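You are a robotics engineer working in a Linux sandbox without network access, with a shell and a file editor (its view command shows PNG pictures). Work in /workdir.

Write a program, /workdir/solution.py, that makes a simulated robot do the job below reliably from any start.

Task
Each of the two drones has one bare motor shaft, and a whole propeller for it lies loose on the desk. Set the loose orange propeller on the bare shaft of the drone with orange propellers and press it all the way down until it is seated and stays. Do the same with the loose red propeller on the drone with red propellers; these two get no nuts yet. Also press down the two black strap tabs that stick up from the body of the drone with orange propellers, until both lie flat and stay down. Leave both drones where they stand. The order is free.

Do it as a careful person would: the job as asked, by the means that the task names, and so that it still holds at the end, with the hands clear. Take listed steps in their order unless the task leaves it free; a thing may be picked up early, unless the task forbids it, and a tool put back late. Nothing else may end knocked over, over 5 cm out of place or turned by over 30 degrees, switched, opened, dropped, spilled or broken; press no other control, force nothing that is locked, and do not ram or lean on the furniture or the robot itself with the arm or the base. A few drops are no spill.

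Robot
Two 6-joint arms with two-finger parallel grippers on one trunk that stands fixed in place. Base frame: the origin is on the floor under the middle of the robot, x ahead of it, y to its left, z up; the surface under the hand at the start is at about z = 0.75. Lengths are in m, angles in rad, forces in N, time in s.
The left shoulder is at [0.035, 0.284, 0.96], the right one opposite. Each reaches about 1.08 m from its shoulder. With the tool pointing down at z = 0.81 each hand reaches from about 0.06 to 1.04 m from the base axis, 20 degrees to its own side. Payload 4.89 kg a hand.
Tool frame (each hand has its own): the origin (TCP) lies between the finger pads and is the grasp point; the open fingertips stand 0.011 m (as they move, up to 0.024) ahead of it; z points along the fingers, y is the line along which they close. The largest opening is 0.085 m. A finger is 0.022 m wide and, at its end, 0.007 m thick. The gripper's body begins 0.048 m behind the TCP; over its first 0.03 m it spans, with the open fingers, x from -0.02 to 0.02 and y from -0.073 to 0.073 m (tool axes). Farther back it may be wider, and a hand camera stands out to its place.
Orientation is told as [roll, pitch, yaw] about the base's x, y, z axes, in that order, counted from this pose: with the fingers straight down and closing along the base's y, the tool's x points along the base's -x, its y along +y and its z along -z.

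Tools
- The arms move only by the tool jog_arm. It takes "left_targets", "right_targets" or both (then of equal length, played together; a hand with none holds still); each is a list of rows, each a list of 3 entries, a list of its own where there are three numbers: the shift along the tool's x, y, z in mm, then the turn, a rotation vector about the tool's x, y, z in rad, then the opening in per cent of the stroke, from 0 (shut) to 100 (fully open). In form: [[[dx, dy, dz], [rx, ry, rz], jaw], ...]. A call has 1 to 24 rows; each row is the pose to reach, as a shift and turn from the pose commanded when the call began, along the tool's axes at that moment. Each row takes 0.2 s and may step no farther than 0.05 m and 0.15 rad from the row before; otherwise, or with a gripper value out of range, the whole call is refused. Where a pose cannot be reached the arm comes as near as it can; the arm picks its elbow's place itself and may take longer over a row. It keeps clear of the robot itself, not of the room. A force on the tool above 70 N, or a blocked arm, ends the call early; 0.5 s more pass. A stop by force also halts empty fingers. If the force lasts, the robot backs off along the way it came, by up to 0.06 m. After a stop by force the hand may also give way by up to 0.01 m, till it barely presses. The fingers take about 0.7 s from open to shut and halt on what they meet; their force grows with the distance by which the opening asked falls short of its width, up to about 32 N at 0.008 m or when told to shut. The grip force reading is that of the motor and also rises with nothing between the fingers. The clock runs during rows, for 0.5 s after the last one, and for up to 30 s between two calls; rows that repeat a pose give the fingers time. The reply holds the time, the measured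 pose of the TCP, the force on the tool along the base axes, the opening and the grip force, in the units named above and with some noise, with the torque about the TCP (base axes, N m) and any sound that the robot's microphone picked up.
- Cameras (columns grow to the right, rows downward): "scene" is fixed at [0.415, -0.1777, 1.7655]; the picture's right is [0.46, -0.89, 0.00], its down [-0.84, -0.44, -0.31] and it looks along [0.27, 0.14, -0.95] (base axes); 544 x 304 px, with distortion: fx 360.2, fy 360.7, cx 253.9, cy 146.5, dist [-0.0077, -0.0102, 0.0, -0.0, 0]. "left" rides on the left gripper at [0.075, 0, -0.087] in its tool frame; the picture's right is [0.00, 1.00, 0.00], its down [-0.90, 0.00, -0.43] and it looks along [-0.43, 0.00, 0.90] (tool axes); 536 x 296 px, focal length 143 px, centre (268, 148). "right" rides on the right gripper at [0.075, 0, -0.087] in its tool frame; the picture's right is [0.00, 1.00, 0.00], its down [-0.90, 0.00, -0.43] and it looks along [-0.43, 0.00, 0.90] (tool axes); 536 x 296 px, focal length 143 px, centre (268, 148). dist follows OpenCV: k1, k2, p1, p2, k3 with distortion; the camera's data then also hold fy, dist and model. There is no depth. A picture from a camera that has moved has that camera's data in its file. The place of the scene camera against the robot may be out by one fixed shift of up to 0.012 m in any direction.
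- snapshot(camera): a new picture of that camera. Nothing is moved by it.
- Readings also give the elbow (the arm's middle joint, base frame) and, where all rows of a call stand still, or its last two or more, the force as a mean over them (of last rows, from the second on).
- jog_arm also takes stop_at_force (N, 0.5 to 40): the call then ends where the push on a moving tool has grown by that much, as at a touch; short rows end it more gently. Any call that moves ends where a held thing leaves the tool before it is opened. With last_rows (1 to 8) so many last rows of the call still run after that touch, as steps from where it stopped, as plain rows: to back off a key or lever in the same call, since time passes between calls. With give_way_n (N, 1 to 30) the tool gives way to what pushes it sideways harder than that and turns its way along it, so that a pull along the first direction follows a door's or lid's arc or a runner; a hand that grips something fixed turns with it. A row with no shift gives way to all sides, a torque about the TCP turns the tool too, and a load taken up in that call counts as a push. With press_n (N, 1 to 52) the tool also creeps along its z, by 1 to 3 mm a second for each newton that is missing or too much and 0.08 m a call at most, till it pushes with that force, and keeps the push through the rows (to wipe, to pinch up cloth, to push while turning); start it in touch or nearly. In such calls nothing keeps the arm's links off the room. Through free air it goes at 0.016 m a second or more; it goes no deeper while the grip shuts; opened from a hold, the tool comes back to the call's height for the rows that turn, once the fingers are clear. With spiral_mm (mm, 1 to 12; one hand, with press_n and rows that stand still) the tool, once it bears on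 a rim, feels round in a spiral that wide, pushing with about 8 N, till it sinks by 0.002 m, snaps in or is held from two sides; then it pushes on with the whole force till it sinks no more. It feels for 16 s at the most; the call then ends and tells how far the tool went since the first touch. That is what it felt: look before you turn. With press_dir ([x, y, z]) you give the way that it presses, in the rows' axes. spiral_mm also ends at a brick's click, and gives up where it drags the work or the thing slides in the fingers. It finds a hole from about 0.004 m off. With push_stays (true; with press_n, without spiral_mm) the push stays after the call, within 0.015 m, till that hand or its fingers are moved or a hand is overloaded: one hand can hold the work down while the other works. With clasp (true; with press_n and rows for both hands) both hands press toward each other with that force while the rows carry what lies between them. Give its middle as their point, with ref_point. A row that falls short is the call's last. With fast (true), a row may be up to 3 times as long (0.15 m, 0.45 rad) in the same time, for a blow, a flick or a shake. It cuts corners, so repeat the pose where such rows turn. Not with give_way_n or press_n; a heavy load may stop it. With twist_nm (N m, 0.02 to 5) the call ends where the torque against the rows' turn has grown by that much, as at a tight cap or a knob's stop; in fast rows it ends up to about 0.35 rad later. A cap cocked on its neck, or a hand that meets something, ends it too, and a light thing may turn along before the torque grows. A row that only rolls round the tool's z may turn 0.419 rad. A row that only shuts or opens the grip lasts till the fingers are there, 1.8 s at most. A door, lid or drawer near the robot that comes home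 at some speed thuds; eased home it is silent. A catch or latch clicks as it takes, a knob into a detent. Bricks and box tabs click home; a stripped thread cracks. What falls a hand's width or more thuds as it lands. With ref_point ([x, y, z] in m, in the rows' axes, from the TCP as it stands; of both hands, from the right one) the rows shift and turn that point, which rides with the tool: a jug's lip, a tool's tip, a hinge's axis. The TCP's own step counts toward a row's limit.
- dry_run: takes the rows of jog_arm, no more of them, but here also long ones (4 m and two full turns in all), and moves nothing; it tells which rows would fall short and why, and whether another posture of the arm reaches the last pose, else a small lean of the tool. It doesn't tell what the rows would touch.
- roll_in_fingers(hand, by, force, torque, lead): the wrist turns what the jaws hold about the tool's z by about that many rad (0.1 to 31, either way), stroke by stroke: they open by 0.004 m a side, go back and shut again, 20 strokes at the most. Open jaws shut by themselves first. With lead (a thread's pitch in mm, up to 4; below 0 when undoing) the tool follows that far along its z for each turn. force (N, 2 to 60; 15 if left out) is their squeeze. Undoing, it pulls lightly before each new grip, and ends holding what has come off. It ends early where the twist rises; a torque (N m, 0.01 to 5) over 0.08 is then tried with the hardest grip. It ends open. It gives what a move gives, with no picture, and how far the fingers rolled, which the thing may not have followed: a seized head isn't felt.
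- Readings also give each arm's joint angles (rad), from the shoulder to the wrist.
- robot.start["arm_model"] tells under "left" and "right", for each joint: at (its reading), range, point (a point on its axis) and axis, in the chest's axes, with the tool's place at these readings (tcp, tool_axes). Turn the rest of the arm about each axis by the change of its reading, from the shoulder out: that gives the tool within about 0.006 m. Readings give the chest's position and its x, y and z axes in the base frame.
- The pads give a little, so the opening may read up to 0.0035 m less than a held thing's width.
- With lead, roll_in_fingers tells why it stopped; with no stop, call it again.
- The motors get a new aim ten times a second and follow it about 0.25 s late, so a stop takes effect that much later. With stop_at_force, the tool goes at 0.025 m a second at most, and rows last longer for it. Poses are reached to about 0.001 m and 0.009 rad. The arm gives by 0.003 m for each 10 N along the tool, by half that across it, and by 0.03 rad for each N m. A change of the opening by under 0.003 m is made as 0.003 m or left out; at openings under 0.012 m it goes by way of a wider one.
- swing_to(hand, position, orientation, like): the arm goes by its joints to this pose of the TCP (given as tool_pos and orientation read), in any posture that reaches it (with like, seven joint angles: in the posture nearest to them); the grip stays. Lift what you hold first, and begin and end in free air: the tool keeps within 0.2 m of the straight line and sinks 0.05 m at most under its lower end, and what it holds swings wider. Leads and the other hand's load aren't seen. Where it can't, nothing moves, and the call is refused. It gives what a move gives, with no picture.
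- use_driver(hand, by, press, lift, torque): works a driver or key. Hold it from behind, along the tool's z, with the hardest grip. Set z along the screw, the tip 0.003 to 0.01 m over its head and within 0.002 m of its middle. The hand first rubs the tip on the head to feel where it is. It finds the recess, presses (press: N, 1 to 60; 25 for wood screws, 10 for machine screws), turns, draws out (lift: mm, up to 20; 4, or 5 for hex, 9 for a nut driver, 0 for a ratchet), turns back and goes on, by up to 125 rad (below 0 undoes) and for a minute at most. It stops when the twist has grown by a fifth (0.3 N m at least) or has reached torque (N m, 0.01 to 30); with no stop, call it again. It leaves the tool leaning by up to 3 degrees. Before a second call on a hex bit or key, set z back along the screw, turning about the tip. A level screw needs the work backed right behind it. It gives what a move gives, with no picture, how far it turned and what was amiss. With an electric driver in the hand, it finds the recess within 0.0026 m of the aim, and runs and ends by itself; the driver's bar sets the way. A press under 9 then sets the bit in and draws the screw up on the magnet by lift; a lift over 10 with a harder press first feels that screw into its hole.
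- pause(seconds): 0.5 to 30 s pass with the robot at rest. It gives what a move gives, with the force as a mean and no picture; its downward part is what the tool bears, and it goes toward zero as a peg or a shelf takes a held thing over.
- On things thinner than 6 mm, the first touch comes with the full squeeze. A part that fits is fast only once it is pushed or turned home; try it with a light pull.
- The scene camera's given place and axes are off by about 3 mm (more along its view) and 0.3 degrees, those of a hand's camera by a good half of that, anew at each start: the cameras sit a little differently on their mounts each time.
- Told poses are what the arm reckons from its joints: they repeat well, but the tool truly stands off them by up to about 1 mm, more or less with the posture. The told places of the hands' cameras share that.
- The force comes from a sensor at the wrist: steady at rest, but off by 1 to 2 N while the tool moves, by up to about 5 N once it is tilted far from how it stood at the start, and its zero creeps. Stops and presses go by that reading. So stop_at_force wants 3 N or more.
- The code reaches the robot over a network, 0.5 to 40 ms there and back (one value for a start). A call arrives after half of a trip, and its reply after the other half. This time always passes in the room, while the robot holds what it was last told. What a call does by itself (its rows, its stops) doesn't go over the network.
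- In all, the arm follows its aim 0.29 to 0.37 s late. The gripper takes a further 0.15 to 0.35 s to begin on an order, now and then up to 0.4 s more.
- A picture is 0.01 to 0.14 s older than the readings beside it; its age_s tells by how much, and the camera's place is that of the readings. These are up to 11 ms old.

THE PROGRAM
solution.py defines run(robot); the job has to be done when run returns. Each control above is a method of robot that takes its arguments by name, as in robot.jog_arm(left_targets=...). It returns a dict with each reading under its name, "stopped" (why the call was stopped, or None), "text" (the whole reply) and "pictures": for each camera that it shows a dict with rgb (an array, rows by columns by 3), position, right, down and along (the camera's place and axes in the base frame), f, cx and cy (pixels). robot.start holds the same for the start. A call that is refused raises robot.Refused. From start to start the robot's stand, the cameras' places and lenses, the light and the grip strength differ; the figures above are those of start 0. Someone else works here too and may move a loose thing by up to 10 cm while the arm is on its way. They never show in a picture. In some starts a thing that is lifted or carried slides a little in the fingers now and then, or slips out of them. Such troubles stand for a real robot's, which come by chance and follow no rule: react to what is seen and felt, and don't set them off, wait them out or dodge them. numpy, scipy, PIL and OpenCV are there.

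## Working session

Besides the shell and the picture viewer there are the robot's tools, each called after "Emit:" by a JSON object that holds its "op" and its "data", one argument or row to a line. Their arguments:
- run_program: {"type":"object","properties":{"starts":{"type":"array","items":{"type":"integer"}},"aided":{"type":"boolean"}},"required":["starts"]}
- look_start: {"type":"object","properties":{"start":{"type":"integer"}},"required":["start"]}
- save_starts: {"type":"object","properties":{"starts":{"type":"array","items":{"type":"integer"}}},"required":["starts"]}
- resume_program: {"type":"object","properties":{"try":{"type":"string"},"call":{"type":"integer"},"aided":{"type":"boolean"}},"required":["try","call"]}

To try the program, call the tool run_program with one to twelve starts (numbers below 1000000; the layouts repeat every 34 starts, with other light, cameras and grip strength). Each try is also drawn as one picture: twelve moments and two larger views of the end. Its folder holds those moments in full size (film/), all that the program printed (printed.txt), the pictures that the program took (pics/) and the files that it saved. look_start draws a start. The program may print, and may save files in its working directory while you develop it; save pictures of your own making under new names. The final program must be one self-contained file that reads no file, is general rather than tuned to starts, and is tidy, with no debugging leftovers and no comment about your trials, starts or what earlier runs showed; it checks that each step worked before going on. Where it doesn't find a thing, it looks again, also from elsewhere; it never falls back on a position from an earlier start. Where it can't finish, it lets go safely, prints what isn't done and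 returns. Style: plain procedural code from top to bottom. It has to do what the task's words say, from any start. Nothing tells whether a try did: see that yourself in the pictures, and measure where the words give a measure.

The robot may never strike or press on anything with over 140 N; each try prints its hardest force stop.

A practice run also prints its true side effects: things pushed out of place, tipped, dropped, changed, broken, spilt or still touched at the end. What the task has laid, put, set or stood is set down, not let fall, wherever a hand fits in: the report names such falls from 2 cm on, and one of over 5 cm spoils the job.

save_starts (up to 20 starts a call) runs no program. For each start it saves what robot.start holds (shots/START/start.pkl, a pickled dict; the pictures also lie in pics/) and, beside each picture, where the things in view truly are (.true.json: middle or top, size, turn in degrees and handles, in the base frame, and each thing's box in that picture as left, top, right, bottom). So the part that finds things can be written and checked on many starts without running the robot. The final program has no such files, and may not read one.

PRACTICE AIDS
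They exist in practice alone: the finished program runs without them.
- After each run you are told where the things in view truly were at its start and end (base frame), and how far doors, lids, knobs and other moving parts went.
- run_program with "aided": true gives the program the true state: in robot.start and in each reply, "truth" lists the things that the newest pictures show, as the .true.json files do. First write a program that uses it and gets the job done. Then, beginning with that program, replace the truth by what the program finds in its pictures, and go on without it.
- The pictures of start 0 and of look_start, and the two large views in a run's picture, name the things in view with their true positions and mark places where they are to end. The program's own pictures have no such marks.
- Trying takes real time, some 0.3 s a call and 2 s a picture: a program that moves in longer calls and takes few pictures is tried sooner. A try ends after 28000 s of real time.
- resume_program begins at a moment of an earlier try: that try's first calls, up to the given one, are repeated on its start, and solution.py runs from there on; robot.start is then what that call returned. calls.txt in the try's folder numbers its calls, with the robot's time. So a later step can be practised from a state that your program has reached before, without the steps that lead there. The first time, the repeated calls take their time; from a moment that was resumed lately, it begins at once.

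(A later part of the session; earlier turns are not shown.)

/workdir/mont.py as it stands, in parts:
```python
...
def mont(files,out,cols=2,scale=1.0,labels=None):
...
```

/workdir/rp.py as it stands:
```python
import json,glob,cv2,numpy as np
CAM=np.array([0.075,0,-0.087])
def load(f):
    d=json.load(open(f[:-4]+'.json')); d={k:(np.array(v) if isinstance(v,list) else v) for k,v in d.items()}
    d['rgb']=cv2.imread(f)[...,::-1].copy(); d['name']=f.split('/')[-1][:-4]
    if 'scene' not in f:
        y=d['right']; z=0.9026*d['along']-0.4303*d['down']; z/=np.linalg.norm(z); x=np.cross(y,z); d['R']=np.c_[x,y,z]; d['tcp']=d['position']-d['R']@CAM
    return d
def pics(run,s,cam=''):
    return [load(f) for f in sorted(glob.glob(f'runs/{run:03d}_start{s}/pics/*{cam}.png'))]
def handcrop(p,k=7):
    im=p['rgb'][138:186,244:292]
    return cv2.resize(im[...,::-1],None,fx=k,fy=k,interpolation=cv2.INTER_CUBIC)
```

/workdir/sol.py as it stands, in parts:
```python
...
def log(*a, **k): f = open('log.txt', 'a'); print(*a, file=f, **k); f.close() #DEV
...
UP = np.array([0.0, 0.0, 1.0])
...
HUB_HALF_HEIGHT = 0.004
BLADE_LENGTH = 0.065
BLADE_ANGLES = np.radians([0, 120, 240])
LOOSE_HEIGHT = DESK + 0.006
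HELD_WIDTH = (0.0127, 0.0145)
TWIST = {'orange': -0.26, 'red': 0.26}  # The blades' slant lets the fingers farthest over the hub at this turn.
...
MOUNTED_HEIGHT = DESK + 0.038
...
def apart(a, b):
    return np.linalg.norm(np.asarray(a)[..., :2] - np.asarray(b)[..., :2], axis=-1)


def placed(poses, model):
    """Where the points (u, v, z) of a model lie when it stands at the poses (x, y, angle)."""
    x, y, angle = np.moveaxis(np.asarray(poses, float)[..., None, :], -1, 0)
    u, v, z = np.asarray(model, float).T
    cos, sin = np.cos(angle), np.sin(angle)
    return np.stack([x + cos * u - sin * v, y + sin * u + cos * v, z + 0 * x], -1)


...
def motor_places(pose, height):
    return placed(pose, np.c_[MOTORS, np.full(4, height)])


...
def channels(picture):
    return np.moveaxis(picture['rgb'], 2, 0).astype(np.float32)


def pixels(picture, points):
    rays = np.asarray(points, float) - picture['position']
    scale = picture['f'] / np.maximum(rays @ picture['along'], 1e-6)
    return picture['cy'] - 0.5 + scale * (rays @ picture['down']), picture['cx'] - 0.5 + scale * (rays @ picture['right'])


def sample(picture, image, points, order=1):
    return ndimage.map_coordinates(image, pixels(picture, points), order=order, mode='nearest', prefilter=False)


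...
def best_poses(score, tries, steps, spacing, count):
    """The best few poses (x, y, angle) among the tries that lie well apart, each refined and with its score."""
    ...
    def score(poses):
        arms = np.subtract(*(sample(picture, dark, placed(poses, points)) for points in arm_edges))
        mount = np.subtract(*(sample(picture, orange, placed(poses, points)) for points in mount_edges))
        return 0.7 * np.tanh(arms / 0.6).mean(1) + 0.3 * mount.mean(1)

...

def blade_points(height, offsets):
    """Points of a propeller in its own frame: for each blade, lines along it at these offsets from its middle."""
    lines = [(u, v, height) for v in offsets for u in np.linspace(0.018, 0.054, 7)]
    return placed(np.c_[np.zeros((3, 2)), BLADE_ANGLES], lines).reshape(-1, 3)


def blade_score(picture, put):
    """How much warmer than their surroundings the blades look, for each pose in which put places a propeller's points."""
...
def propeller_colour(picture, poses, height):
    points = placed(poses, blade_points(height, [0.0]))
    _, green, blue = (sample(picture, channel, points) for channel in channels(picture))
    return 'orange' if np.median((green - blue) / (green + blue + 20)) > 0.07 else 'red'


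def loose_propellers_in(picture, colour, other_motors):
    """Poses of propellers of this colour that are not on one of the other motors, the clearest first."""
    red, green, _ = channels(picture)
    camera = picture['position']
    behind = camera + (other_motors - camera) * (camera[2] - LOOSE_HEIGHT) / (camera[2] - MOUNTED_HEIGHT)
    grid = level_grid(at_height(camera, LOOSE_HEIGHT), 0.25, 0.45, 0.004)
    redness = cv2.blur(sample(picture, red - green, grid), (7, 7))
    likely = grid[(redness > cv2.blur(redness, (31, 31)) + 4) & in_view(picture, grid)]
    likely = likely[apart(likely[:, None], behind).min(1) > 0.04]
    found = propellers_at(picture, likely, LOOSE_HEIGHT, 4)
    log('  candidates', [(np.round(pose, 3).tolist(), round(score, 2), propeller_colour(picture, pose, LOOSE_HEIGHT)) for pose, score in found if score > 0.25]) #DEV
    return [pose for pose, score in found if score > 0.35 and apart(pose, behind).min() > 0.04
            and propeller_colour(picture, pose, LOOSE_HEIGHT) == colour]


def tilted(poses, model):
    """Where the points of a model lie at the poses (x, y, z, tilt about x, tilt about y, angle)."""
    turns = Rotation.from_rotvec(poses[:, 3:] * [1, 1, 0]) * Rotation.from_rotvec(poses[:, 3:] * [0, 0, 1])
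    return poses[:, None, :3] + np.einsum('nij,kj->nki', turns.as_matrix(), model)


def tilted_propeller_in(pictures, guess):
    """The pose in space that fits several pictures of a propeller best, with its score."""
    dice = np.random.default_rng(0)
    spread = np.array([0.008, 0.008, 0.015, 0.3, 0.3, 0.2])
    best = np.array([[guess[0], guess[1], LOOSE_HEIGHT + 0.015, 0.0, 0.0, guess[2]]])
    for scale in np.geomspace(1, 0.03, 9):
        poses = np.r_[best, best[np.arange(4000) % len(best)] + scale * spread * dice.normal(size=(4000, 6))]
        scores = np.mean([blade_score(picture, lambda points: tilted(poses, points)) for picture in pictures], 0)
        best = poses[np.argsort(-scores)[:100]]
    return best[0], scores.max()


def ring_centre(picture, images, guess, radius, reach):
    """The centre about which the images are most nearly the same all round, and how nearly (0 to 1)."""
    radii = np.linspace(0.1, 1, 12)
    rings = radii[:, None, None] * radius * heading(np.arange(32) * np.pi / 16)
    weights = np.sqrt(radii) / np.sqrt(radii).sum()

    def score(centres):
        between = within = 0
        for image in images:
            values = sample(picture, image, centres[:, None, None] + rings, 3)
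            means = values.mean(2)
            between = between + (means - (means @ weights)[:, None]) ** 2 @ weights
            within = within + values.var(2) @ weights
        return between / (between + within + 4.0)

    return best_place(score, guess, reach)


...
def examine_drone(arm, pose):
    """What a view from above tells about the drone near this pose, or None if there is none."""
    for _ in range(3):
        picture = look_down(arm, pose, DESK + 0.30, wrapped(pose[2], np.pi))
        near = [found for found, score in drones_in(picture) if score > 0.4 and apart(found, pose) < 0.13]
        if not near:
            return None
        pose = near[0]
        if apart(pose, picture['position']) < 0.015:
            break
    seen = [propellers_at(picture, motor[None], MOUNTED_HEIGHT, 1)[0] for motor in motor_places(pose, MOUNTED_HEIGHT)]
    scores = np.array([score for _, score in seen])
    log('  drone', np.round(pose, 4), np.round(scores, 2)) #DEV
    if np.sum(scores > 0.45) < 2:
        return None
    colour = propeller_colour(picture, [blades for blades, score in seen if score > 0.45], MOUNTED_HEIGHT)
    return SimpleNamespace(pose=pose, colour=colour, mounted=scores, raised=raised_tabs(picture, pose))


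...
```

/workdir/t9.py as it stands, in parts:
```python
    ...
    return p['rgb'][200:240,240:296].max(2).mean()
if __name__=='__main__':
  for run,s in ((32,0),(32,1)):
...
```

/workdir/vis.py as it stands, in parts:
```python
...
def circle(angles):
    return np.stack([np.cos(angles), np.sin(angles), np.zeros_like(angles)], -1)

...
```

```bash
cd /workdir && for s in 1 2; do echo == $s; grep -v -E "tab |drone \[|hand|shaft|floor|candid" runs/036_start$s/log.txt | cut -c1-150; done
```

```text
== 1
  propeller orange [ 0.6977 -0.3331  0.5023]
  hole [ 699.3 -330.6  756. ] [1.6 2.6] 0.39 0.88
  hole [ 699.4 -330.5  756.8] [0.1 0.1] 0.38 0.87
  held [1.4 1.8] 0.0136 18.0
DROP (0.038, -0.008) orange ([0.687, -0.209, 0.758], -97.0, 3, [0.751, 0.765])
  propeller orange [ 0.688  -0.1909  0.3939]
  tilted [ 0.6877 -0.1951  0.7594  0.0968  0.0004  0.3915] 0.96
  truth ([0.687, -0.209, 0.758], -97.0, 3, [0.751, 0.765]) clock 64.1
  blade [ 0.6821 -0.2365  0.7554] taken [ 0.6827 -0.2369  0.7826] 0.0068 [-1.3 -1.4  5.8]
  propeller orange [ 0.6744 -0.3277  0.8378]
  hole [ 674.6 -327.5  756. ] [0.2 0.2] 0.39 0.84
  hole [ 674.7 -327.6  756.9] [ 0.2 -0. ] 0.39 0.83
  held [1.5 1.5] 0.0136 17.9
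DROP (0.014, 0.014) orange ([0.693, -0.199, 0.758], -88.0, 3, [0.751, 0.765])
  propeller orange [ 0.691  -0.1809  0.5523]
  tilted [ 0.6908 -0.1828  0.7617  0.1643 -0.091   0.5589] 0.98
  truth ([0.693, -0.199, 0.758], -88.0, 3, [0.751, 0.765]) clock 139.0
  blade [ 0.6926 -0.2242  0.755 ] taken [ 0.6929 -0.2245  0.7828] 0.0071 [-1.  -0.8  5.9]
  propeller orange [ 0.6752 -0.3345  1.0149]
  hole [ 675.9 -334.3  756. ] [0.7 0.2] 0.4 0.88
  hole [ 676.2 -334.2  756.8] [0.3 0.2] 0.37 0.85
  held [1.2 1.6] 0.0136 17.7
DROP (0.002, 0.001) orange ([0.681, -0.165, 0.775], -126.0, 50, [0.716, 0.833])
  propeller orange [ 0.6928 -0.133   2.0235]
  tilted [ 0.688  -0.1531  0.7837  0.7272  0.4856  0.0677] 0.69
  truth ([0.681, -0.165, 0.775], -126.0, 50, [0.716, 0.833]) clock 214.3
  blade [ 0.6653 -0.1846  0.7675] taken [ 0.6655 -0.1845  0.7827] 0.0019 [ 0.6 -0.3  1.6]
  propeller orange [ 0.6774 -0.3133  0.273 ]
  hole [ 679.  -313.6  756. ] [ 1.6 -0.3] 0.39 0.86
  hole [ 679.4 -313.9  756.8] [ 0.3 -0.2] 0.41 0.87
  held [1.6 1.7] 0.0136 17.3
DROP (0, 0) orange ([0.677, -0.15, 0.806], -101.0, 42, [0.753, 0.858])
  propeller orange [ 0.6931 -0.1109  0.273 ]
  tilted [ 0.6778 -0.1383  0.8018 -0.1936  0.723   0.1865] 0.7
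  truth ([0.677, -0.15, 0.806], -101.0, 42, [0.753, 0.858]) clock 289.5
  blade [ 0.6551 -0.1052  0.8142] taken [ 0.6554 -0.1051  0.8227] 0.0164 [-0.3  0.5  0.4]
  propeller orange [ 0.6826 -0.3234 -0.0375]
  held [0.8 1.8] 0.0136 17.8
  probe right depth 10.7 True
  press 20 corner -15.7 True 0.0136
  propeller red [0.7195 0.4282 0.8065]
  hole [718.9 429.5 756. ] [-0.6  1.3] 0.43 0.89
  held [0.1 1.8] 0.0136 18.6
DROP (0.041, 0.003) red ([0.716, 0.288, 0.757], -54.0, 0, [0.753, 0.761])
  propeller red [0.7144 0.2978 1.4338]
  tilted [ 0.7155  0.2998  0.7587 -0.1619  0.0823  1.4244] 0.72
  truth ([0.716, 0.288, 0.757], -54.0, 0, [0.753, 0.761]) clock 412.1
  blade [0.7213 0.3408 0.7515] taken [0.7221 0.3409 0.7823] 0.0047 [-0.7  0.2  5. ]
  propeller red [0.718  0.3    1.4275]
  tilted [0.7175 0.3035 0.7657 0.206  0.2735 1.4085] 0.56
  truth ([0.719, 0.289, 0.76], -60.0, 12, [0.741, 0.778]) clock 444.6
  blade [0.7252 0.3443 0.7722] taken [0.7256 0.3448 0.7821] 0.0043 [ 0.6 -0.6  4.1]
  propeller red [0.7171 0.3028 1.44  ]
  tilted [0.718  0.3056 0.7621 0.0698 0.295  1.394 ] 0.68
  truth ([0.718, 0.292, 0.76], -59.0, 13, [0.741, 0.78]) clock 476.6
  blade [0.7255 0.3469 0.7627] taken [0.7256 0.3473 0.7825] 0.0047 [ 0.6 -0.1  5.1]
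  propeller red [0.7168 0.3043 1.4463]
  tilted [0.7165 0.3075 0.7633 0.1486 0.3098 1.3988] 0.72
  truth ([0.718, 0.294, 0.761], -60.0, 15, [0.739, 0.783]) clock 509.8
  blade [0.7243 0.3486 0.7672] taken [0.726  0.3488 0.7797] 0.0068 [ 0.9 -0.7  9.1]
  propeller red [0.7157 0.3059 1.4338]
  tilted [0.7161 0.3084 0.7618 0.1122 0.2889 1.3855] 0.75
  truth ([0.717, 0.296, 0.761], -60.0, 15, [0.739, 0.783]) clock 541.5
  blade [0.7242 0.3496 0.7642] taken [0.7252 0.3501 0.7824] 0.0047 [0.2 0.7 5.8]
  propeller red [0.716  0.3088 1.4088]
  tilted [ 0.7162  0.3125  0.7614 -0.0332  0.2909  1.3512] 0.81
  truth ([0.716, 0.301, 0.762], -60.0, 17, [0.739, 0.785]) clock 574.3
  blade [0.7248 0.3535 0.7575] taken [0.7254 0.3542 0.7821] 0.0053 [0.6 0.7 5.2]
  propeller red [0.714  0.3129 1.3275]
  tilted [ 0.7149  0.3136  0.7581 -0.0125 -0.0285  1.329 ] 0.86
  truth ([0.714, 0.303, 0.757], -60.0, 0, [0.753, 0.761]) clock 607.0
  blade [0.7249 0.3543 0.7579] taken [0.7257 0.355  0.7812] 0.0056 [1.8 0.2 3.5]
  propeller red [0.7177 0.3115 1.39  ]
  tilted [ 0.7182  0.3158  0.7618 -0.0964  0.2984  1.334 ] 0.79
  truth ([0.718, 0.305, 0.763], -61.0, 18, [0.738, 0.787]) clock 639.6
  blade [0.7271 0.3563 0.755 ] taken [0.7278 0.3573 0.782 ] 0.0053 [0.7 0.9 4.2]
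  propeller red [0.718  0.3143 1.3463]
  tilted [ 0.7189  0.3183  0.7618 -0.0804  0.3023  1.2884] 0.79
  truth ([0.718, 0.307, 0.763], -63.0, 18, [0.738, 0.787]) clock 672.4
  blade [0.7295 0.3584 0.7551] taken [0.7301 0.3597 0.7813] 0.0056 [1.1 1.1 4.1]
  propeller red [0.7169 0.316  1.3129]
  tilted [ 0.7186  0.32    0.7614 -0.0949  0.304   1.2567] 0.78
  truth ([0.717, 0.309, 0.763], -65.0, 18, [0.738, 0.787]) clock 705.1
  blade [0.7304 0.3596 0.7538] taken [0.7306 0.36   0.7812] 0.0056 [1.4 0.7 3.9]
  propeller red [0.7178 0.3178 1.2754]
  tilted [ 0.7195  0.3224  0.7615 -0.0369  0.3317  1.2097] 0.78
  truth ([0.717, 0.311, 0.763], -68.0, 18, [0.738, 0.787]) clock 737.1
  blade [0.7333 0.3616 0.7552] taken [0.7343 0.3623 0.7816] 0.0056 [0.7 1.5 4.8]
  propeller red [0.713  0.3299 0.9899]
  tilted [ 0.7135  0.33    0.7571 -0.0443 -0.0229  0.9845] 0.87
  truth ([0.709, 0.32, 0.757], -80.0, 0, [0.753, 0.761]) clock 771.0
  blade [0.7368 0.365  0.756 ] taken [0.7378 0.3651 0.7827] 0.004 [1.1 0.8 6.6]
  propeller red [0.7056 0.4549 0.6419]
  hole [705.4 454.8 756. ] [-0.3 -0.1] 0.46 0.9
  held [0.9 2.1] 0.0136 16.9
DROP (0.003, -0.007) red ([0.742, 0.262, 0.774], -52.0, 35, [0.733, 0.815])
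  propeller red [0.7427 0.2578 1.638 ]
  tilted [ 0.7422  0.2736  0.7677 -0.316   0.5244  1.5089] 0.69
  truth ([0.742, 0.262, 0.774], -52.0, 35, [0.733, 0.815]) clock 841.9
  blade [0.7411 0.3133 0.754 ] taken [0.742  0.3137 0.7837] 0.0019 [0.7 0.8 8. ]
  propeller red [0.7058 0.4277 1.2191]
  hole [706.1 427.7 753.6] [0.2 0.3] 0.26 0.92
  held [0.9 1.7] 0.0136 18.4
REAL SLIP
DROP (0.002, 0.001) red ([0.732, 0.32, 0.757], -46.0, 0, [0.753, 0.761])
  propeller red [0.7285 0.33   1.5796]
  tilted [ 0.7293  0.3309  0.7581 -0.012  -0.0228  1.5798] 0.87
  truth ([0.732, 0.32, 0.757], -46.0, 0, [0.753, 0.761]) clock 917.9
  blade [0.7289 0.3729 0.7576] taken [0.7294 0.374  0.7797] 0.0065 [2.5 1.5 5. ]
  propeller red [0.6633 0.3939 1.4546]
  hole [664.2 392.9 756. ] [ 0.9 -0.9] 0.37 0.91
  hole [664.8 393.  753.6] [0.6 0.1] 0.18 0.92
  held [0.4 1.9] 0.0136 17.2
DROP (0, 0) red ([0.713, 0.243, 0.794], -62.0, 44, [0.741, 0.846])
  propeller red [0.7136 0.2324 1.8985]
  tilted [0.7116 0.2517 0.8028 0.4054 0.6416 1.4523] 0.42
  truth ([0.713, 0.243, 0.794], -62.0, 44, [0.741, 0.846]) clock 990.1
  blade [0.6785 0.2316 0.8191] taken [0.6787 0.2311 0.827 ] 0.0124 [-0.1 -1.   0.7]
  propeller red [0.7096 0.4243 1.6943]
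  hole [710.4 424.8 756. ] [0.9 0.4] 0.29 0.89
  hole [710.5 424.8 753.8] [0. 0.] 0.16 0.92
  held [0.5 2. ] 0.0136 18.7
  propeller red [0.7153 0.2467 1.0024]
  tilted [ 0.7462  0.2793  0.7543 -0.305   0.5516  1.3811] 0.41
  truth ([0.739, 0.27, 0.767], -60.0, 23, [0.738, 0.797]) clock 1066.5
  blade [0.7496 0.3181 0.7385] taken [0.7512 0.3185 0.7842] 0.0053 [2.  0.3 9.1]
  propeller red [0.7019 0.433  1.1233]
  hole [701.7 432.6 753.6] [0.  0.1] 0.28 0.92
  held [0.3 1.5] 0.0136 18.0
  probe left depth 9.7 True
  press 20 corner -17.2 True 0.0136
== 2
  propeller orange [ 0.7483 -0.3832  0.5273]
  hole [ 749.2 -379.8  756. ] [1.  3.4] 0.26 0.82
  hole [ 749.9 -379.9  757.2] [ 0.6 -0. ] 0.28 0.85
  held [0.5 1.9] 0.0137 21.3
DROP (0.049, 0.003) orange ([0.748, -0.27, 0.757], -99.0, 2, [0.751, 0.763])
  propeller orange [ 0.7488 -0.2551  0.3418]
  tilted [ 0.7487 -0.2558  0.7578  0.0188  0.0462  0.3562] 0.95
  truth ([0.748, -0.27, 0.757], -99.0, 2, [0.751, 0.763]) clock 64.3
  blade [ 0.7417 -0.2972  0.7574] taken [ 0.7421 -0.2982  0.784 ] 0.0058 [-2.  -2.2  8.4]
  propeller orange [ 0.7688 -0.2655  0.5835]
  tilted [ 0.7686 -0.2702  0.7694  0.2231 -0.3256  0.546 ] 0.92
  truth ([0.772, -0.285, 0.764], -86.0, 22, [0.733, 0.796]) clock 96.0
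  blade [ 0.771  -0.3112  0.7605] taken [ 0.7709 -0.3111  0.7797] 0.0166 [ 0.2 -1.  -0.3]
  propeller orange [ 0.7455 -0.3829  0.6023]
  hole [ 747.4 -381.8  756. ] [1.9 1.1] 0.29 0.83
  hole [ 747.5 -382.1  757.3] [ 0.1 -0.3] 0.24 0.82
  held [0.6 1.8] 0.0137 20.8
DROP (0.008, 0.014) orange ([0.761, -0.234, 0.772], -94.0, 41, [0.721, 0.823])
  propeller orange [ 0.762  -0.2009  0.3939]
  tilted [ 0.76   -0.2189  0.778   0.3301  0.6375  0.5374] 0.68
  truth ([0.761, -0.234, 0.772], -94.0, 41, [0.721, 0.823]) clock 170.1
  blade [ 0.7562 -0.2587  0.7649] taken [ 0.7575 -0.2587  0.7811] 0.0014 [ 0.4 -2.   1.7]
  propeller orange [ 0.7296 -0.3842  0.9003]
  hole [ 731.  -383.1  756. ] [1.5 1.1] 0.23 0.74
  hole [ 731.1 -383.1  757.1] [ 0. -0.] 0.28 0.8
  held [0.6 2. ] 0.0137 18.0
DROP (0.002, 0.001) orange ([0.749, -0.229, 0.774], -113.0, 46, [0.718, 0.829])
  propeller orange [ 0.7581 -0.1963  0.0959]
  tilted [ 0.7525 -0.2133  0.7827  0.5147  0.5475  0.2417] 0.6
  truth ([0.749, -0.229, 0.774], -113.0, 46, [0.718, 0.829]) clock 244.4
  blade [ 0.7371 -0.2501  0.7696] taken [ 0.7371 -0.2499  0.7783] 0.0014 [ 0.4 -0.1  1.7]
  propeller orange [ 0.7303 -0.3798  0.5773]
  hole [ 731.8 -378.3  756. ] [1.5 1.5] 0.27 0.8
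  hole [ 732.1 -378.4  757.2] [ 0.3 -0.1] 0.27 0.8
  held [0.6 1.8] 0.0137 21.0
DROP (0, 0) orange ([0.742, -0.213, 0.805], -93.0, 42, [0.753, 0.856])
  propeller orange [ 0.7667 -0.1012  1.5734]
  tilted [ 0.7923 -0.107   0.7895 -0.4385  0.0083  1.506 ] 0.1
  truth ([0.742, -0.213, 0.805], -93.0, 42, [0.753, 0.856]) clock 319.5
  propeller orange [ 0.7357 -0.2109  0.4626]
  tilted [ 0.7417 -0.2006  0.7976 -0.1578  0.7327  0.3673] 0.64
  truth ([0.742, -0.213, 0.805], -93.0, 42, [0.753, 0.856]) clock 329.2
  blade [ 0.7391 -0.2412  0.8079] taken [ 0.7406 -0.2423  0.8201] 0.0014 [ 1.1 -2.8  6.4]
  propeller orange [ 0.7351 -0.4075  1.1045]
  hole [ 736.6 -406.3  756. ] [1.5 1.2] 0.3 0.86
  hole [ 737.  -406.2  757.3] [0.4 0.1] 0.29 0.88
  held [0.6 2. ] 0.0137 16.0
  probe right depth 10.6 True
  press 20 corner -15.6 True 0.0137
  propeller red [0.7679 0.378  0.8128]
  held [0.  2.2] 0.0137 15.7
DROP (0.057, -0.004) red ([0.775, 0.257, 0.757], -57.0, 0, [0.753, 0.761])
  propeller red [0.7757 0.2665 1.4025]
  tilted [ 0.7736  0.2676  0.7578  0.0577 -0.0104  1.3966] 0.82
  truth ([0.775, 0.257, 0.757], -57.0, 0, [0.753, 0.761]) clock 451.8
  blade [0.7809 0.3089 0.7603] taken [0.782  0.3103 0.7825] 0.0043 [1.1 4.6 3.8]
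  propeller red [0.7616 0.2782 1.2316]
  tilted [ 0.7611  0.2793  0.7559 -0.0589  0.0086  1.2395] 0.81
  truth ([0.76, 0.268, 0.757], -66.0, 0, [0.753, 0.761]) clock 484.3
  blade [0.7747 0.3189 0.7535] taken [0.7762 0.3208 0.7871] 0.0 [-0.2  6.3 11.7]
  set down [0.7762 0.3208 0.7871] 0.0 None
  propeller red [0.8037 0.1103 1.7714]
  tilted [0.8109 0.123  0.7917 0.1869 0.0024 0.9563] 0.21
  truth ([0.766, 0.254, 0.795], -71.0, 53, [0.733, 0.856]) clock 516.0
  propeller red [0.756  0.2849 1.2066]
  tilted [0.783  0.2767 0.8093 0.0837 0.0448 1.6546] 0.19
  truth ([0.766, 0.254, 0.795], -71.0, 53, [0.733, 0.856]) clock 526.9
  propeller red [0.8067 0.1415 0.0188]
  tilted [ 0.7993  0.1598  0.7864 -0.3879 -0.2691  2.1366] 0.38
  truth ([0.766, 0.254, 0.795], -71.0, 53, [0.733, 0.856]) clock 540.0
  blade [0.8399 0.1636 0.7966] taken [0.8398 0.1634 0.8368] 0.0 [-0.1  0.  -0.4]
  set down [0.8398 0.1634 0.8368] 0.0 None
  propeller red [0.8028 0.1114 1.7776]
  tilted [ 0.7965  0.1577  0.7926 -0.4281 -0.2368  0.0717] 0.35
  truth ([0.764, 0.255, 0.794], -72.0, 52, [0.733, 0.855]) clock 564.5
  blade [0.8374 0.1625 0.8009] taken [0.8374 0.1621 0.8385] 0.0 [ 0.1  0.  -0.5]
  set down [0.8374 0.1621 0.8385] 0.0 None
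  propeller red [ 0.7727 -0.0114  0.8961]
  tilted [ 0.7869 -0.0096  0.7916  0.1149 -0.1432  1.6292] 0.97
  truth ([0.764, 0.255, 0.795], -72.0, 54, [0.733, 0.856]) clock 588.5
  blade [ 0.7524 -0.0322  0.784 ] taken [ 0.7523 -0.0318  0.7912] 0.0144 [-0.3  0.5  0.3]
  propeller red [ 0.774  -0.0159  0.8878]
  tilted [ 0.7864 -0.0088  0.7909 -0.4453 -0.0171  1.6067] 0.96
  truth ([0.761, 0.256, 0.794], -73.0, 53, [0.733, 0.856]) clock 618.4
  blade [ 0.7507 -0.029   0.7999] taken [ 0.7506 -0.0291  0.8069] 0.0148 [-0.5  0.8  0.2]
  propeller red [ 0.7782 -0.015   0.8565]
  tilted [ 0.788  -0.0104  0.7926 -0.2455  0.0721  1.5521] 0.98
  truth ([0.759, 0.256, 0.795], -75.0, 54, [0.733, 0.856]) clock 647.5
  blade [ 0.7515 -0.0298  0.8001] taken [ 0.7512 -0.0304  0.8075] 0.0148 [0.2 0.6 0.2]
  propeller red [0.7538 0.2723 1.3254]
  tilted [ 0.7456  0.2397  0.7895  0.0949 -0.2468  1.0518] 0.26
  truth ([0.757, 0.256, 0.795], -76.0, 54, [0.733, 0.857]) clock 681.3
  propeller red [0.7552 0.2721 1.2629]
  tilted [ 0.7462  0.2398  0.7878  0.1412 -0.2116  1.0607] 0.25
  truth ([0.757, 0.256, 0.795], -76.0, 54, [0.733, 0.857]) clock 695.9
  propeller red [0.8057 0.1415 0.0438]
  tilted [ 0.7993  0.1591  0.7866 -0.5173 -0.3046  2.1458] 0.35
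  truth ([0.757, 0.256, 0.795], -76.0, 54, [0.733, 0.857]) clock 707.8
  blade [0.8395 0.1642 0.7975] taken [0.8397 0.1637 0.8375] 0.0 [0.2 0.1 0. ]
  set down [0.8397 0.1637 0.8375] 0.0 None
  propeller red [0.7522 0.274  1.2816]
  tilted [ 0.7439  0.2496  0.8037 -0.5656 -0.3717  1.084 ] 0.26
  truth ([0.756, 0.258, 0.794], -76.0, 52, [0.733, 0.854]) clock 735.6
  propeller red [0.7442 0.2429 1.0733]
  tilted [ 0.7437  0.2492  0.8081 -0.0787  0.3508  0.94  ] 0.3
  truth ([0.756, 0.258, 0.794], -76.0, 52, [0.733, 0.854]) clock 746.0
  blade [0.7044 0.2542 0.8221] taken [0.7037 0.2542 0.8297] 0.0 [0.1 0.5 0.9]
  set down [0.7037 0.2542 0.8297] 0.0 None
  propeller red [0.7546 0.2734 1.2316]
  tilted [0.754  0.2709 0.7849 0.7611 0.2286 1.1716] 0.14
  truth ([0.756, 0.257, 0.795], -76.0, 53, [0.733, 0.856]) clock 774.2
  propeller red [0.7433 0.2421 1.0795]
  tilted [0.7422 0.2478 0.8102 0.0736 0.2486 0.9708] 0.27
  truth ([0.756, 0.257, 0.795], -76.0, 53, [0.733, 0.856]) clock 784.5
  propeller red [0.7454 0.2463 1.0399]
  tilted [ 0.7423  0.2513  0.8014 -0.6254 -0.4565  1.0227] 0.29
  truth ([0.756, 0.257, 0.795], -76.0, 53, [0.733, 0.856]) clock 794.7
  propeller red [0.7472 0.2463 1.0086]
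  tilted [ 0.7449  0.2481  0.7933 -0.1499 -0.5394  0.9667] 0.26
  truth ([0.756, 0.257, 0.795], -76.0, 53, [0.733, 0.856]) clock 804.9
  propeller red [0.7529 0.2728 1.2504]
  tilted [ 0.7793  0.2788  0.7995 -0.0972  0.1046  1.537 ] 0.2
  truth ([0.756, 0.257, 0.795], -76.0, 53, [0.733, 0.856]) clock 817.0
  propeller red [0.7439 0.2417 1.0858]
  tilted [ 0.7423  0.2514  0.8028 -0.6471 -0.4618  1.0148] 0.27
  truth ([0.756, 0.257, 0.795], -76.0, 53, [0.733, 0.856]) clock 827.3
  propeller red [0.7539 0.2727 1.2316]
  tilted [ 0.7411  0.2463  0.8093 -0.6126 -0.3132  1.0772] 0.26
  truth ([0.756, 0.257, 0.795], -76.0, 53, [0.733, 0.856]) clock 839.4
```

View /workdir/runs/036_start2/film.png

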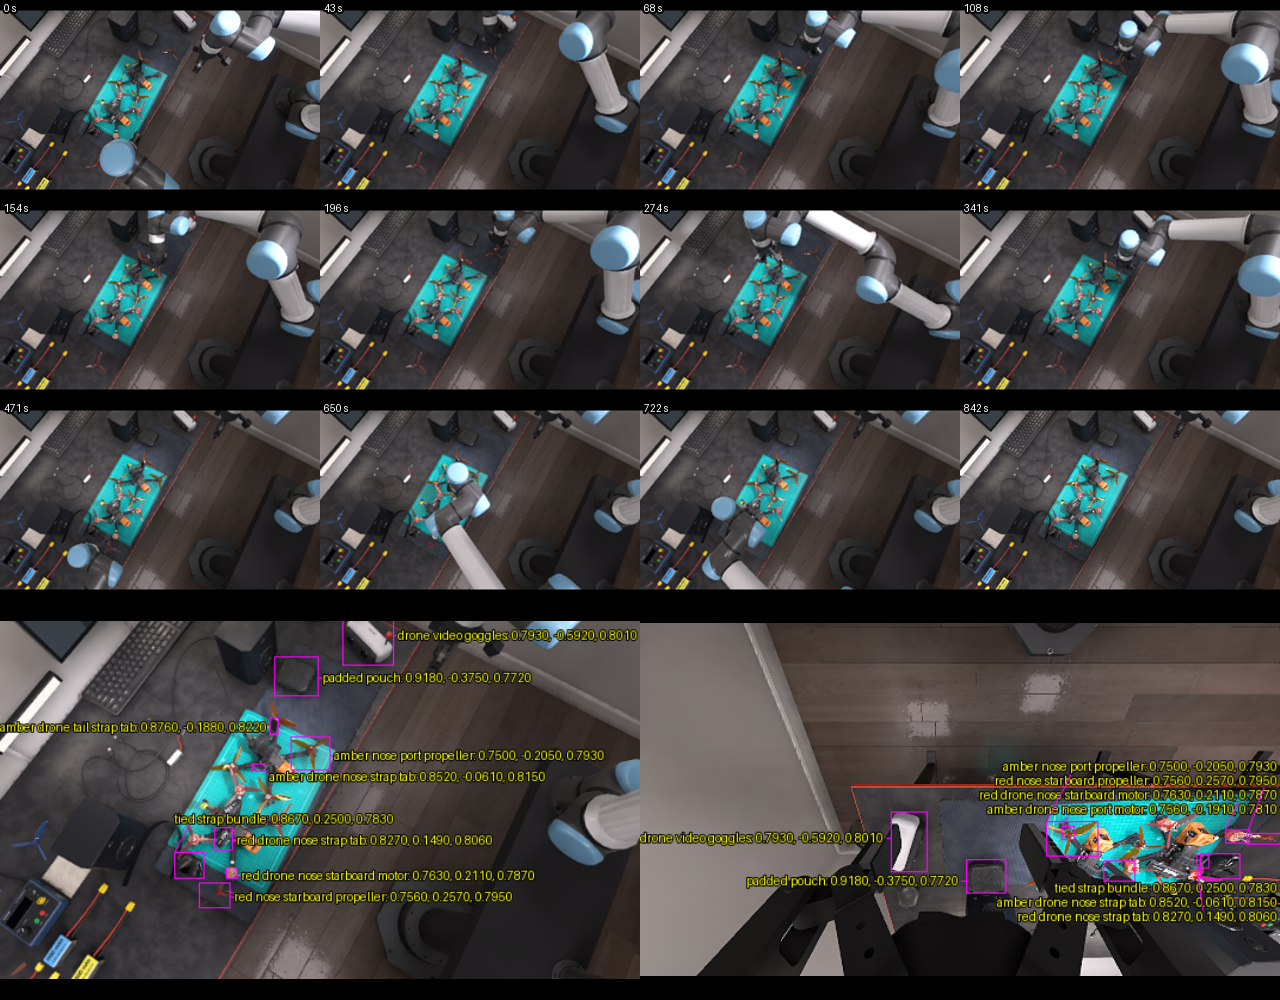

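```bash
cd /workdir && grep -h "set down" runs/036_start1/log.txt | cut -c1-125 | sed 's/stopped in//'; grep -h "set down" runs/036_start2/log.txt | cut -c1-125 | head -7
```

```text
  set down [ 0.6925 -0.3745  0.7944] 0.0009  row 12 (right hand): the force on the tool changed by as much as was a
  set down [ 0.7001 -0.3748  0.7967] 0.0009  row 12 (right hand): the force on the tool changed by as much as was a
  set down [ 0.6751 -0.3648  0.805 ] 0.0  row 8 (right hand): the held thing left the tool; the commanded pose is n
  set down [ 0.6752 -0.2998  0.819 ] 0.0161  row 15 (right hand): the force on the tool changed by as much as was a
  set down [0.721  0.3405 0.7996] 0.0  row 3 (left hand): the held thing left the tool; the commanded pose is now t
  set down [0.725  0.3448 0.7986] 0.0019  row 4 (left hand): the force on the tool changed by as much as was asked;
  set down [0.7249 0.3468 0.7982] 0.0019  row 4 (left hand): the force on the tool changed by as much as was asked;
  set down [0.7253 0.349  0.7896] 0.0047  row 3 (left hand): the force on the tool changed by as much as was asked;
  set down [0.7245 0.3494 0.8053] 0.0019  row 5 (left hand): the force on the tool changed by as much as was asked;
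  set down [0.725  0.3536 0.7985] 0.0025  row 4 (left hand): the force on the tool changed by as much as was asked;
  set down [0.725  0.354  0.7996] 0.0028  row 3 (left hand): the force on the tool changed by as much as was asked;
  set down [0.7276 0.356  0.7994] 0.0028  row 4 (left hand): the force on the tool changed by as much as was asked;
  set down [0.7304 0.3582 0.7983] 0.0037  row 3 (left hand): the force on the tool changed by as much as was asked;
  set down [0.7317 0.3602 0.7901] 0.0043  row 2 (left hand): the force on the tool changed by as much as was asked;
  set down [0.7343 0.3626 0.7975] 0.0025  row 3 (left hand): the force on the tool changed by as much as was asked;
  set down [0.7438 0.4636 0.8433] 0.0  row 4 (left hand): the held thing left the tool; the commanded pose is now t
  set down [0.7187 0.4678 0.781 ] 0.0015  row 15 (left hand): the force on the tool changed by as much as was asked
  set down [0.7191 0.4697 0.8399] 0.0  row 4 (left hand): the held thing left the tool; the commanded pose is now t
  set down [0.6863 0.4082 0.8214] 0.0124  row 16 (left hand): the force on the tool changed by as much as was asked
  set down [0.7232 0.4674 0.7874] 0.0015  row 14 (left hand): the force on the tool changed by as much as was asked
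  set down [ 0.7414 -0.298   0.7882] 0.0 stopped in row 2 (right hand): the force on the tool changed by as much as was asked
  set down [ 0.7508 -0.4235  0.7785] 0.0158 stopped in row 14 (right hand): the force on the tool changed by as much as was a
  set down [ 0.7445 -0.4225  0.7803] 0.0014 stopped in row 15 (right hand): the force on the tool changed by as much as was a
  set down [ 0.7328 -0.4195  0.7787] 0.0014 stopped in row 14 (right hand): the force on the tool changed by as much as was a
  set down [ 0.7469 -0.4237  0.8196] 0.0014 stopped in row 14 (right hand): the force on the tool changed by as much as was a
  set down [0.7807 0.3085 0.8349] 0.0 stopped in row 7 (left hand): the held thing left the tool; the commanded pose is now t
  set down [0.7762 0.3208 0.7871] 0.0 None
```

```bash
cd /workdir && python - <<'E'
s=open('sol.py').read()
def rep(a,b,new):
    global s
    i=s.index(a); j=s.index(b,i); s=s[:i]+new+s[j:]
s=s.replace("BLADE_ANGLES = np.radians([0, 120, 240])\n","")
s=s.replace("BLADE_LENGTH = 0.065\n","""BLADE_LENGTH = 0.065
BLADES = np.array([(reach * np.cos(angle), reach * np.sin(angle), 0.0)  # Seven points along each blade.
                   for angle in np.radians([0, 120, 240]) for reach in np.linspace(0.018, 0.054, 7)])
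""")
rep('def blade_points','def loose_propellers_in','''def blade_score(picture, blades):
    """How much warmer than their surroundings the blades look, for each of many placings of BLADES."""
    red, green, blue = channels(picture)
    warmth = red - 0.35 * (green + blue)
    lines = blades.reshape(len(blades), 3, -1, 3)
    across = np.cross(lines[:, :, -1:] - lines[:, :, :1], lines[:, :, 3:4] - picture['position'])
    across /= np.linalg.norm(across, axis=-1, keepdims=True)
    values = [sample(picture, warmth, lines + offset * across) for offset in (-0.0025, 0.0025, -0.012, 0.012)]
    each = np.tanh((np.mean(values[:2], 0) - np.max(values[2:], 0)) / 30).mean(2)
    return (each.mean(1) + each.min(1)) / 2


def propellers_at(picture, hubs, height, count):
    """Poses of level propellers at or near these hub places."""
    angles = np.radians(np.arange(0, 120, 8))
    tries = np.c_[np.repeat(hubs[:, :2], len(angles), 0), np.tile(angles, len(hubs))]
    return best_poses(lambda poses: blade_score(picture, placed(poses, BLADES + height * UP)),
                      tries, (0.0015, 0.0015, 0.05), 0.03, count)


def blade_colour(picture, blades):
    _, green, blue = (sample(picture, channel, blades) for channel in channels(picture))
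    return 'orange' if np.median((green - blue) / (green + blue + 20)) > 0.07 else 'red'


''')
s=s.replace("propeller_colour(picture, pose, LOOSE_HEIGHT)","blade_colour(picture, placed(pose, BLADES + LOOSE_HEIGHT * UP))")
s=s.replace("colour = propeller_colour(picture, [blades for blades, score in seen if score > 0.45], MOUNTED_HEIGHT)",
 "colour = blade_colour(picture, placed([blades for blades, score in seen if score > 0.45], BLADES + MOUNTED_HEIGHT * UP))")
rep('def tilted_propeller_in','def ring_centre','''def tilted_propeller_in(pictures, place, other_motors):
    """The pose in space near a place that fits several pictures of a propeller best, with its score."""
    dice = np.random.default_rng(0)
    spread = np.array([0.05, 0.05, 0.026, 0.8, 0.8, 1.05])
    poses = [place[0], place[1], LOOSE_HEIGHT + 0.024, 0, 0, 0] + spread * dice.uniform(-1, 1, (60000, 6))
    for scale in np.geomspace(0.2, 0.01, 12):
        poses = poses[apart(poses[:, None], other_motors).min(1) > 0.04]
        scores = np.mean([blade_score(picture, tilted(poses, BLADES)) for picture in pictures], 0)
        best = poses[np.argsort(-scores)[:300]]
        poses = np.r_[best, np.repeat(best, 15, 0) + scale * spread * dice.normal(size=(15 * len(best), 6))]
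    return best[0], scores.max()


''')
open('sol.py','w').write(s)
E
cat > t10.py <<'E'
import sol, time, re, sys, numpy as np
from rp import *; from mont import mont
from multiprocessing import Pool
np.set_printoptions(precision=3, suppress=True)
cases=[]
for s,o in ((1,(-0.05,0.10)),(2,(0,0.05))):
    P=[p for p in pics(36,s) if 'scene' not in p['name']]
    T=[l for l in open(f'runs/036_start{s}/log.txt') if l.startswith('  truth')]
    tr=[P[i:i+3] for i in range(len(P)-2) if abs(P[i]['position'][2]-1.03)<0.003 and abs(P[i+1]['position'][2]-1.01)<0.003 and abs(P[i+2]['position'][2]-1.01)<0.003]
    M=np.r_[sol.motor_places([0.8253+o[0],-0.176+o[1],-0.162],0.788)[1:],sol.motor_places([0.8165+o[0],0.059+o[1],-0.166],0.788)[[0,2,3]]]
    for t,l in zip(tr,T): cases.append((s,t,eval(l[8:l.index(' clock')]),M))
cases=[c for i,c in enumerate(cases) if not (5<=i<=14 or i>=34)]
def f(c):
    s,t,tr,M=c; t0=time.time()
    pose,sc=sol.tilted_propeller_in(t,t[0]['position'],M)
    B=sol.tilted(pose[None],sol.BLADES)[0]
    return pose,sc,time.time()-t0,[sol.blade_colour(p,B) for p in t]
if __name__=='__main__':
    R=Pool(4).map(f,cases)
    for i,(c,(pose,sc,dt,col)) in enumerate(zip(cases,R)):
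        print(i,c[0],pose[:3],'tilt %d'%np.degrees(np.linalg.norm(pose[3:5])),'sc %.2f'%sc,''.join(x[0] for x in col),'|',c[2][0],c[2][2],'%.0fs'%dt)
E
nproc; python t10.py
```

```text
2
0 1 [ 0.688 -0.195  0.758] tilt 5 sc 0.97 ooo | [0.687, -0.209, 0.758] 3 5s
1 1 [ 0.691 -0.183  0.761] tilt 10 sc 0.98 ooo | [0.693, -0.199, 0.758] 3 5s
2 1 [ 0.691 -0.136  0.781] tilt 65 sc 0.59 rrr | [0.681, -0.165, 0.775] 50 5s
3 1 [ 0.678 -0.136  0.799] tilt 43 sc 0.71 ooo | [0.677, -0.15, 0.806] 42 5s
4 1 [0.715 0.3   0.761] tilt 5 sc 0.70 rrr | [0.716, 0.288, 0.757] 0 5s
5 1 [0.713 0.33  0.757] tilt 4 sc 0.88 rrr | [0.709, 0.32, 0.757] 0 5s
6 1 [0.741 0.271 0.77 ] tilt 32 sc 0.69 rrr | [0.742, 0.262, 0.774] 35 5s
7 1 [0.729 0.331 0.758] tilt 1 sc 0.88 rrr | [0.732, 0.32, 0.757] 0 5s
8 1 [0.71  0.255 0.787] tilt 57 sc 0.48 rrr | [0.713, 0.243, 0.794] 44 5s
9 1 [0.721 0.258 0.772] tilt 41 sc 0.53 rrr | [0.739, 0.27, 0.767] 23 5s
10 2 [ 0.749 -0.256  0.758] tilt 3 sc 0.95 ooo | [0.748, -0.27, 0.757] 2 5s
11 2 [ 0.769 -0.27   0.769] tilt 23 sc 0.93 ooo | [0.772, -0.285, 0.764] 22 5s
12 2 [ 0.76  -0.217  0.779] tilt 40 sc 0.68 ooo | [0.761, -0.234, 0.772] 41 5s
13 2 [ 0.754 -0.217  0.775] tilt 53 sc 0.61 oor | [0.749, -0.229, 0.774] 46 5s
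14 2 [ 0.8   -0.089  0.785] tilt 38 sc 0.23 rrr | [0.742, -0.213, 0.805] 42 5s
15 2 [ 0.739 -0.199  0.797] tilt 46 sc 0.72 oor | [0.742, -0.213, 0.805] 42 5s
16 2 [0.773 0.268 0.759] tilt 3 sc 0.83 rrr | [0.775, 0.257, 0.757] 0 5s
17 2 [0.761 0.279 0.76 ] tilt 2 sc 0.82 rrr | [0.76, 0.268, 0.757] 0 5s
18 2 [0.8   0.158 0.789] tilt 36 sc 0.39 rrr | [0.766, 0.254, 0.795] 53 5s
19 2 [0.764 0.266 0.796] tilt 57 sc 0.44 rrr | [0.766, 0.254, 0.795] 53 5s
20 2 [0.802 0.156 0.786] tilt 44 sc 0.39 rrr | [0.766, 0.254, 0.795] 53 5s
21 2 [0.8   0.156 0.787] tilt 43 sc 0.39 rrr | [0.764, 0.255, 0.794] 52 5s
22 2 [0.763 0.271 0.791] tilt 60 sc 0.49 rrr | [0.764, 0.255, 0.795] 54 5s
23 2 [0.756 0.268 0.802] tilt 61 sc 0.48 rrr | [0.761, 0.256, 0.794] 53 5s
```

```bash
cd /workdir && cat > t11.py <<'E'
from t10 import *
ims=[]
for i in (2,8,9,18):
    c=cases[i]; pose,sc,_,_=f(c); B=sol.tilted(pose[None],sol.BLADES)[0]
    for p in c[1]:
        r,cc=sol.pixels(p,pose[:3]); r=int(r);cc=int(cc); r0=max(r-50,0); c0=cc-65
        im=cv2.resize(p['rgb'][r0:r0+100,c0:c0+130,::-1],None,fx=3,fy=3,interpolation=cv2.INTER_CUBIC)
        for y,x in zip(*sol.pixels(p,B)): cv2.circle(im,(int((x-c0+.5)*3),int((y-r0+.5)*3)),1,(255,0,255),-1)
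        ims.append(im)
mont(ims,'view/a.png',3,1)
E
python t11.py
```

```text
(no output)
```

View /workdir/view/a.png

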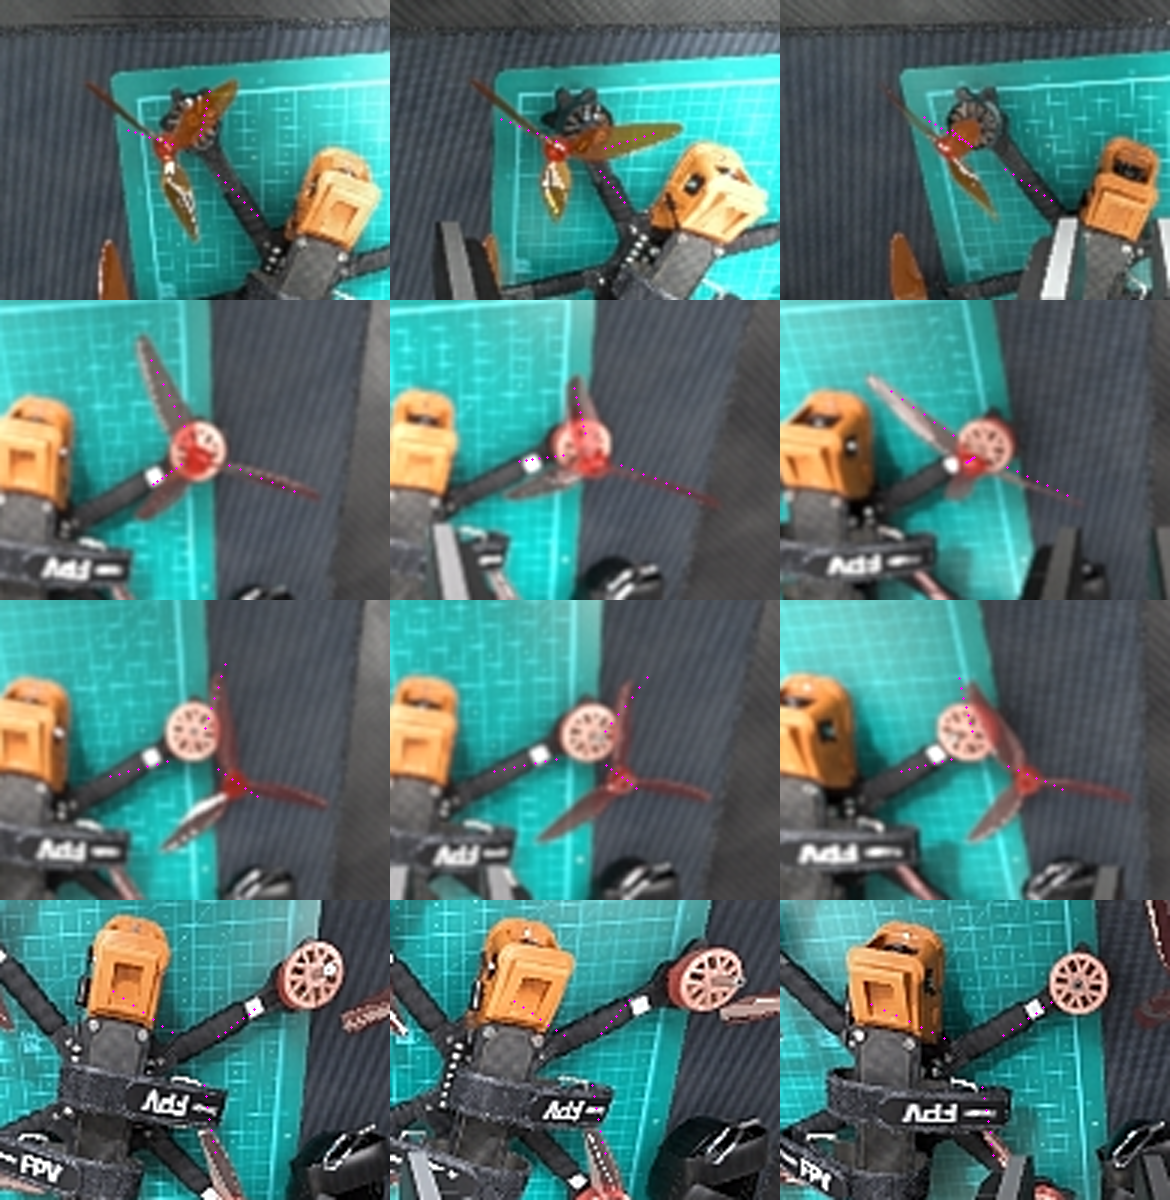

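```bash
cd /workdir && sed -i 's/    warmth = red - 0.35 \* (green + blue)/    warmth = np.maximum(red - 0.35 * (green + blue), 12)/; s|np.max(values\[2:\], 0)) / 30)|np.max(values[2:], 0)) / 25)|' sol.py && python t10.py; cat t7.py | head -40
```

```text
0 1 [ 0.688 -0.195  0.759] tilt 5 sc 0.98 ooo | [0.687, -0.209, 0.758] 3 5s
1 1 [ 0.692 -0.184  0.759] tilt 9 sc 0.99 ooo | [0.693, -0.199, 0.758] 3 5s
2 1 [ 0.685 -0.157  0.782] tilt 58 sc 0.49 ooo | [0.681, -0.165, 0.775] 50 5s
3 1 [ 0.676 -0.14   0.805] tilt 45 sc 0.63 ooo | [0.677, -0.15, 0.806] 42 4s
4 1 [0.715 0.3   0.762] tilt 2 sc 0.74 rrr | [0.716, 0.288, 0.757] 0 5s
5 1 [0.713 0.33  0.758] tilt 3 sc 0.93 rrr | [0.709, 0.32, 0.757] 0 5s
6 1 [0.74  0.274 0.769] tilt 35 sc 0.72 rrr | [0.742, 0.262, 0.774] 35 5s
7 1 [0.729 0.331 0.758] tilt 1 sc 0.93 rrr | [0.732, 0.32, 0.757] 0 4s
8 1 [0.709 0.253 0.786] tilt 60 sc 0.56 rrr | [0.713, 0.243, 0.794] 44 5s
9 1 [0.744 0.285 0.756] tilt 41 sc 0.49 rrr | [0.739, 0.27, 0.767] 23 5s
10 2 [ 0.749 -0.256  0.757] tilt 2 sc 0.97 ooo | [0.748, -0.27, 0.757] 2 5s
11 2 [ 0.769 -0.271  0.769] tilt 24 sc 0.96 ooo | [0.772, -0.285, 0.764] 22 5s
12 2 [ 0.76  -0.22   0.772] tilt 43 sc 0.72 ooo | [0.761, -0.234, 0.772] 41 5s
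13 2 [ 0.752 -0.219  0.777] tilt 52 sc 0.65 ooo | [0.749, -0.229, 0.774] 46 5s
14 2 [ 0.742 -0.05   0.795] tilt 72 sc 0.35 rrr | [0.742, -0.213, 0.805] 42 4s
15 2 [ 0.74  -0.202  0.797] tilt 47 sc 0.62 oor | [0.742, -0.213, 0.805] 42 5s
16 2 [0.773 0.268 0.759] tilt 3 sc 0.89 rrr | [0.775, 0.257, 0.757] 0 5s
17 2 [0.762 0.28  0.759] tilt 3 sc 0.87 rrr | [0.76, 0.268, 0.757] 0 5s
18 2 [0.799 0.158 0.79 ] tilt 31 sc 0.37 rrr | [0.766, 0.254, 0.795] 53 5s
19 2 [0.764 0.265 0.794] tilt 57 sc 0.49 rrr | [0.766, 0.254, 0.795] 53 5s
20 2 [0.801 0.159 0.786] tilt 35 sc 0.37 rrr | [0.766, 0.254, 0.795] 53 5s
21 2 [0.798 0.158 0.784] tilt 29 sc 0.38 rrr | [0.764, 0.255, 0.794] 52 4s
22 2 [0.763 0.27  0.792] tilt 60 sc 0.54 rrr | [0.764, 0.255, 0.795] 54 5s
23 2 [0.755 0.269 0.802] tilt 59 sc 0.53 rrr | [0.761, 0.256, 0.794] 53 4s
from rp import *
from sol import *
np.set_printoptions(precision=2,suppress=True)
CORNER=np.array([-0.011,0,0.024])
def bore(p,img,guess,reach,r=0.0019):
    ring=heading(np.arange(16)*np.pi/8)
    def score(c):
        o=sample(p,img,c[:,None]+r*ring,3); i=sample(p,img,c[:,None]+0.0005*ring,3)
        return o.mean(1)-i.mean(1)
    return best_place(score,guess,reach)
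for cam,sh in (('right',[0.696,-0.2074]),('left',[0.7167,0.2073])):
    P=[p for p in pics(28,3,cam) if abs(p['R'][2,2])<0.9][2:]
    sh=at_height(sh,SHAFT_TIP)
    for a,b in zip(P[::2],P[1::2]):
        R=a['R']; out=-R[:,0]*[1,1,0]; out/=np.linalg.norm(out); L=np.array([out,np.cross(UP,out)])
        s1,q1=ring_centre(a,[channels(a).mean(0)],sh,0.0042,0.002)
        s2,q2=bore(a,channels(a)[0],sh,0.002); sh=s2
        red,green,_=channels(b); h,s=ring_centre(b,[red-green],b['tcp']+b['R']@CORNER+out*0.003+0.002*UP,0.0048,0.004)
        s3,q3=bore(b,red,at_height(h,SHAFT_TIP),0.0018); s4,q4=bore(b,channels(b).max(0),at_height(h,SHAFT_TIP),0.0018,0.0016)
        print(cam,a['name'],'bore',s2[:2]*1000,round(q2),'ring-bore',L@(s1-s2)*1000,'through',L@(s3-s2)*1000,round(q3),L@(s4-s2)*1000,'hole-bore',L@(h-s2)*1000,L@(h-s3)*1000)
```

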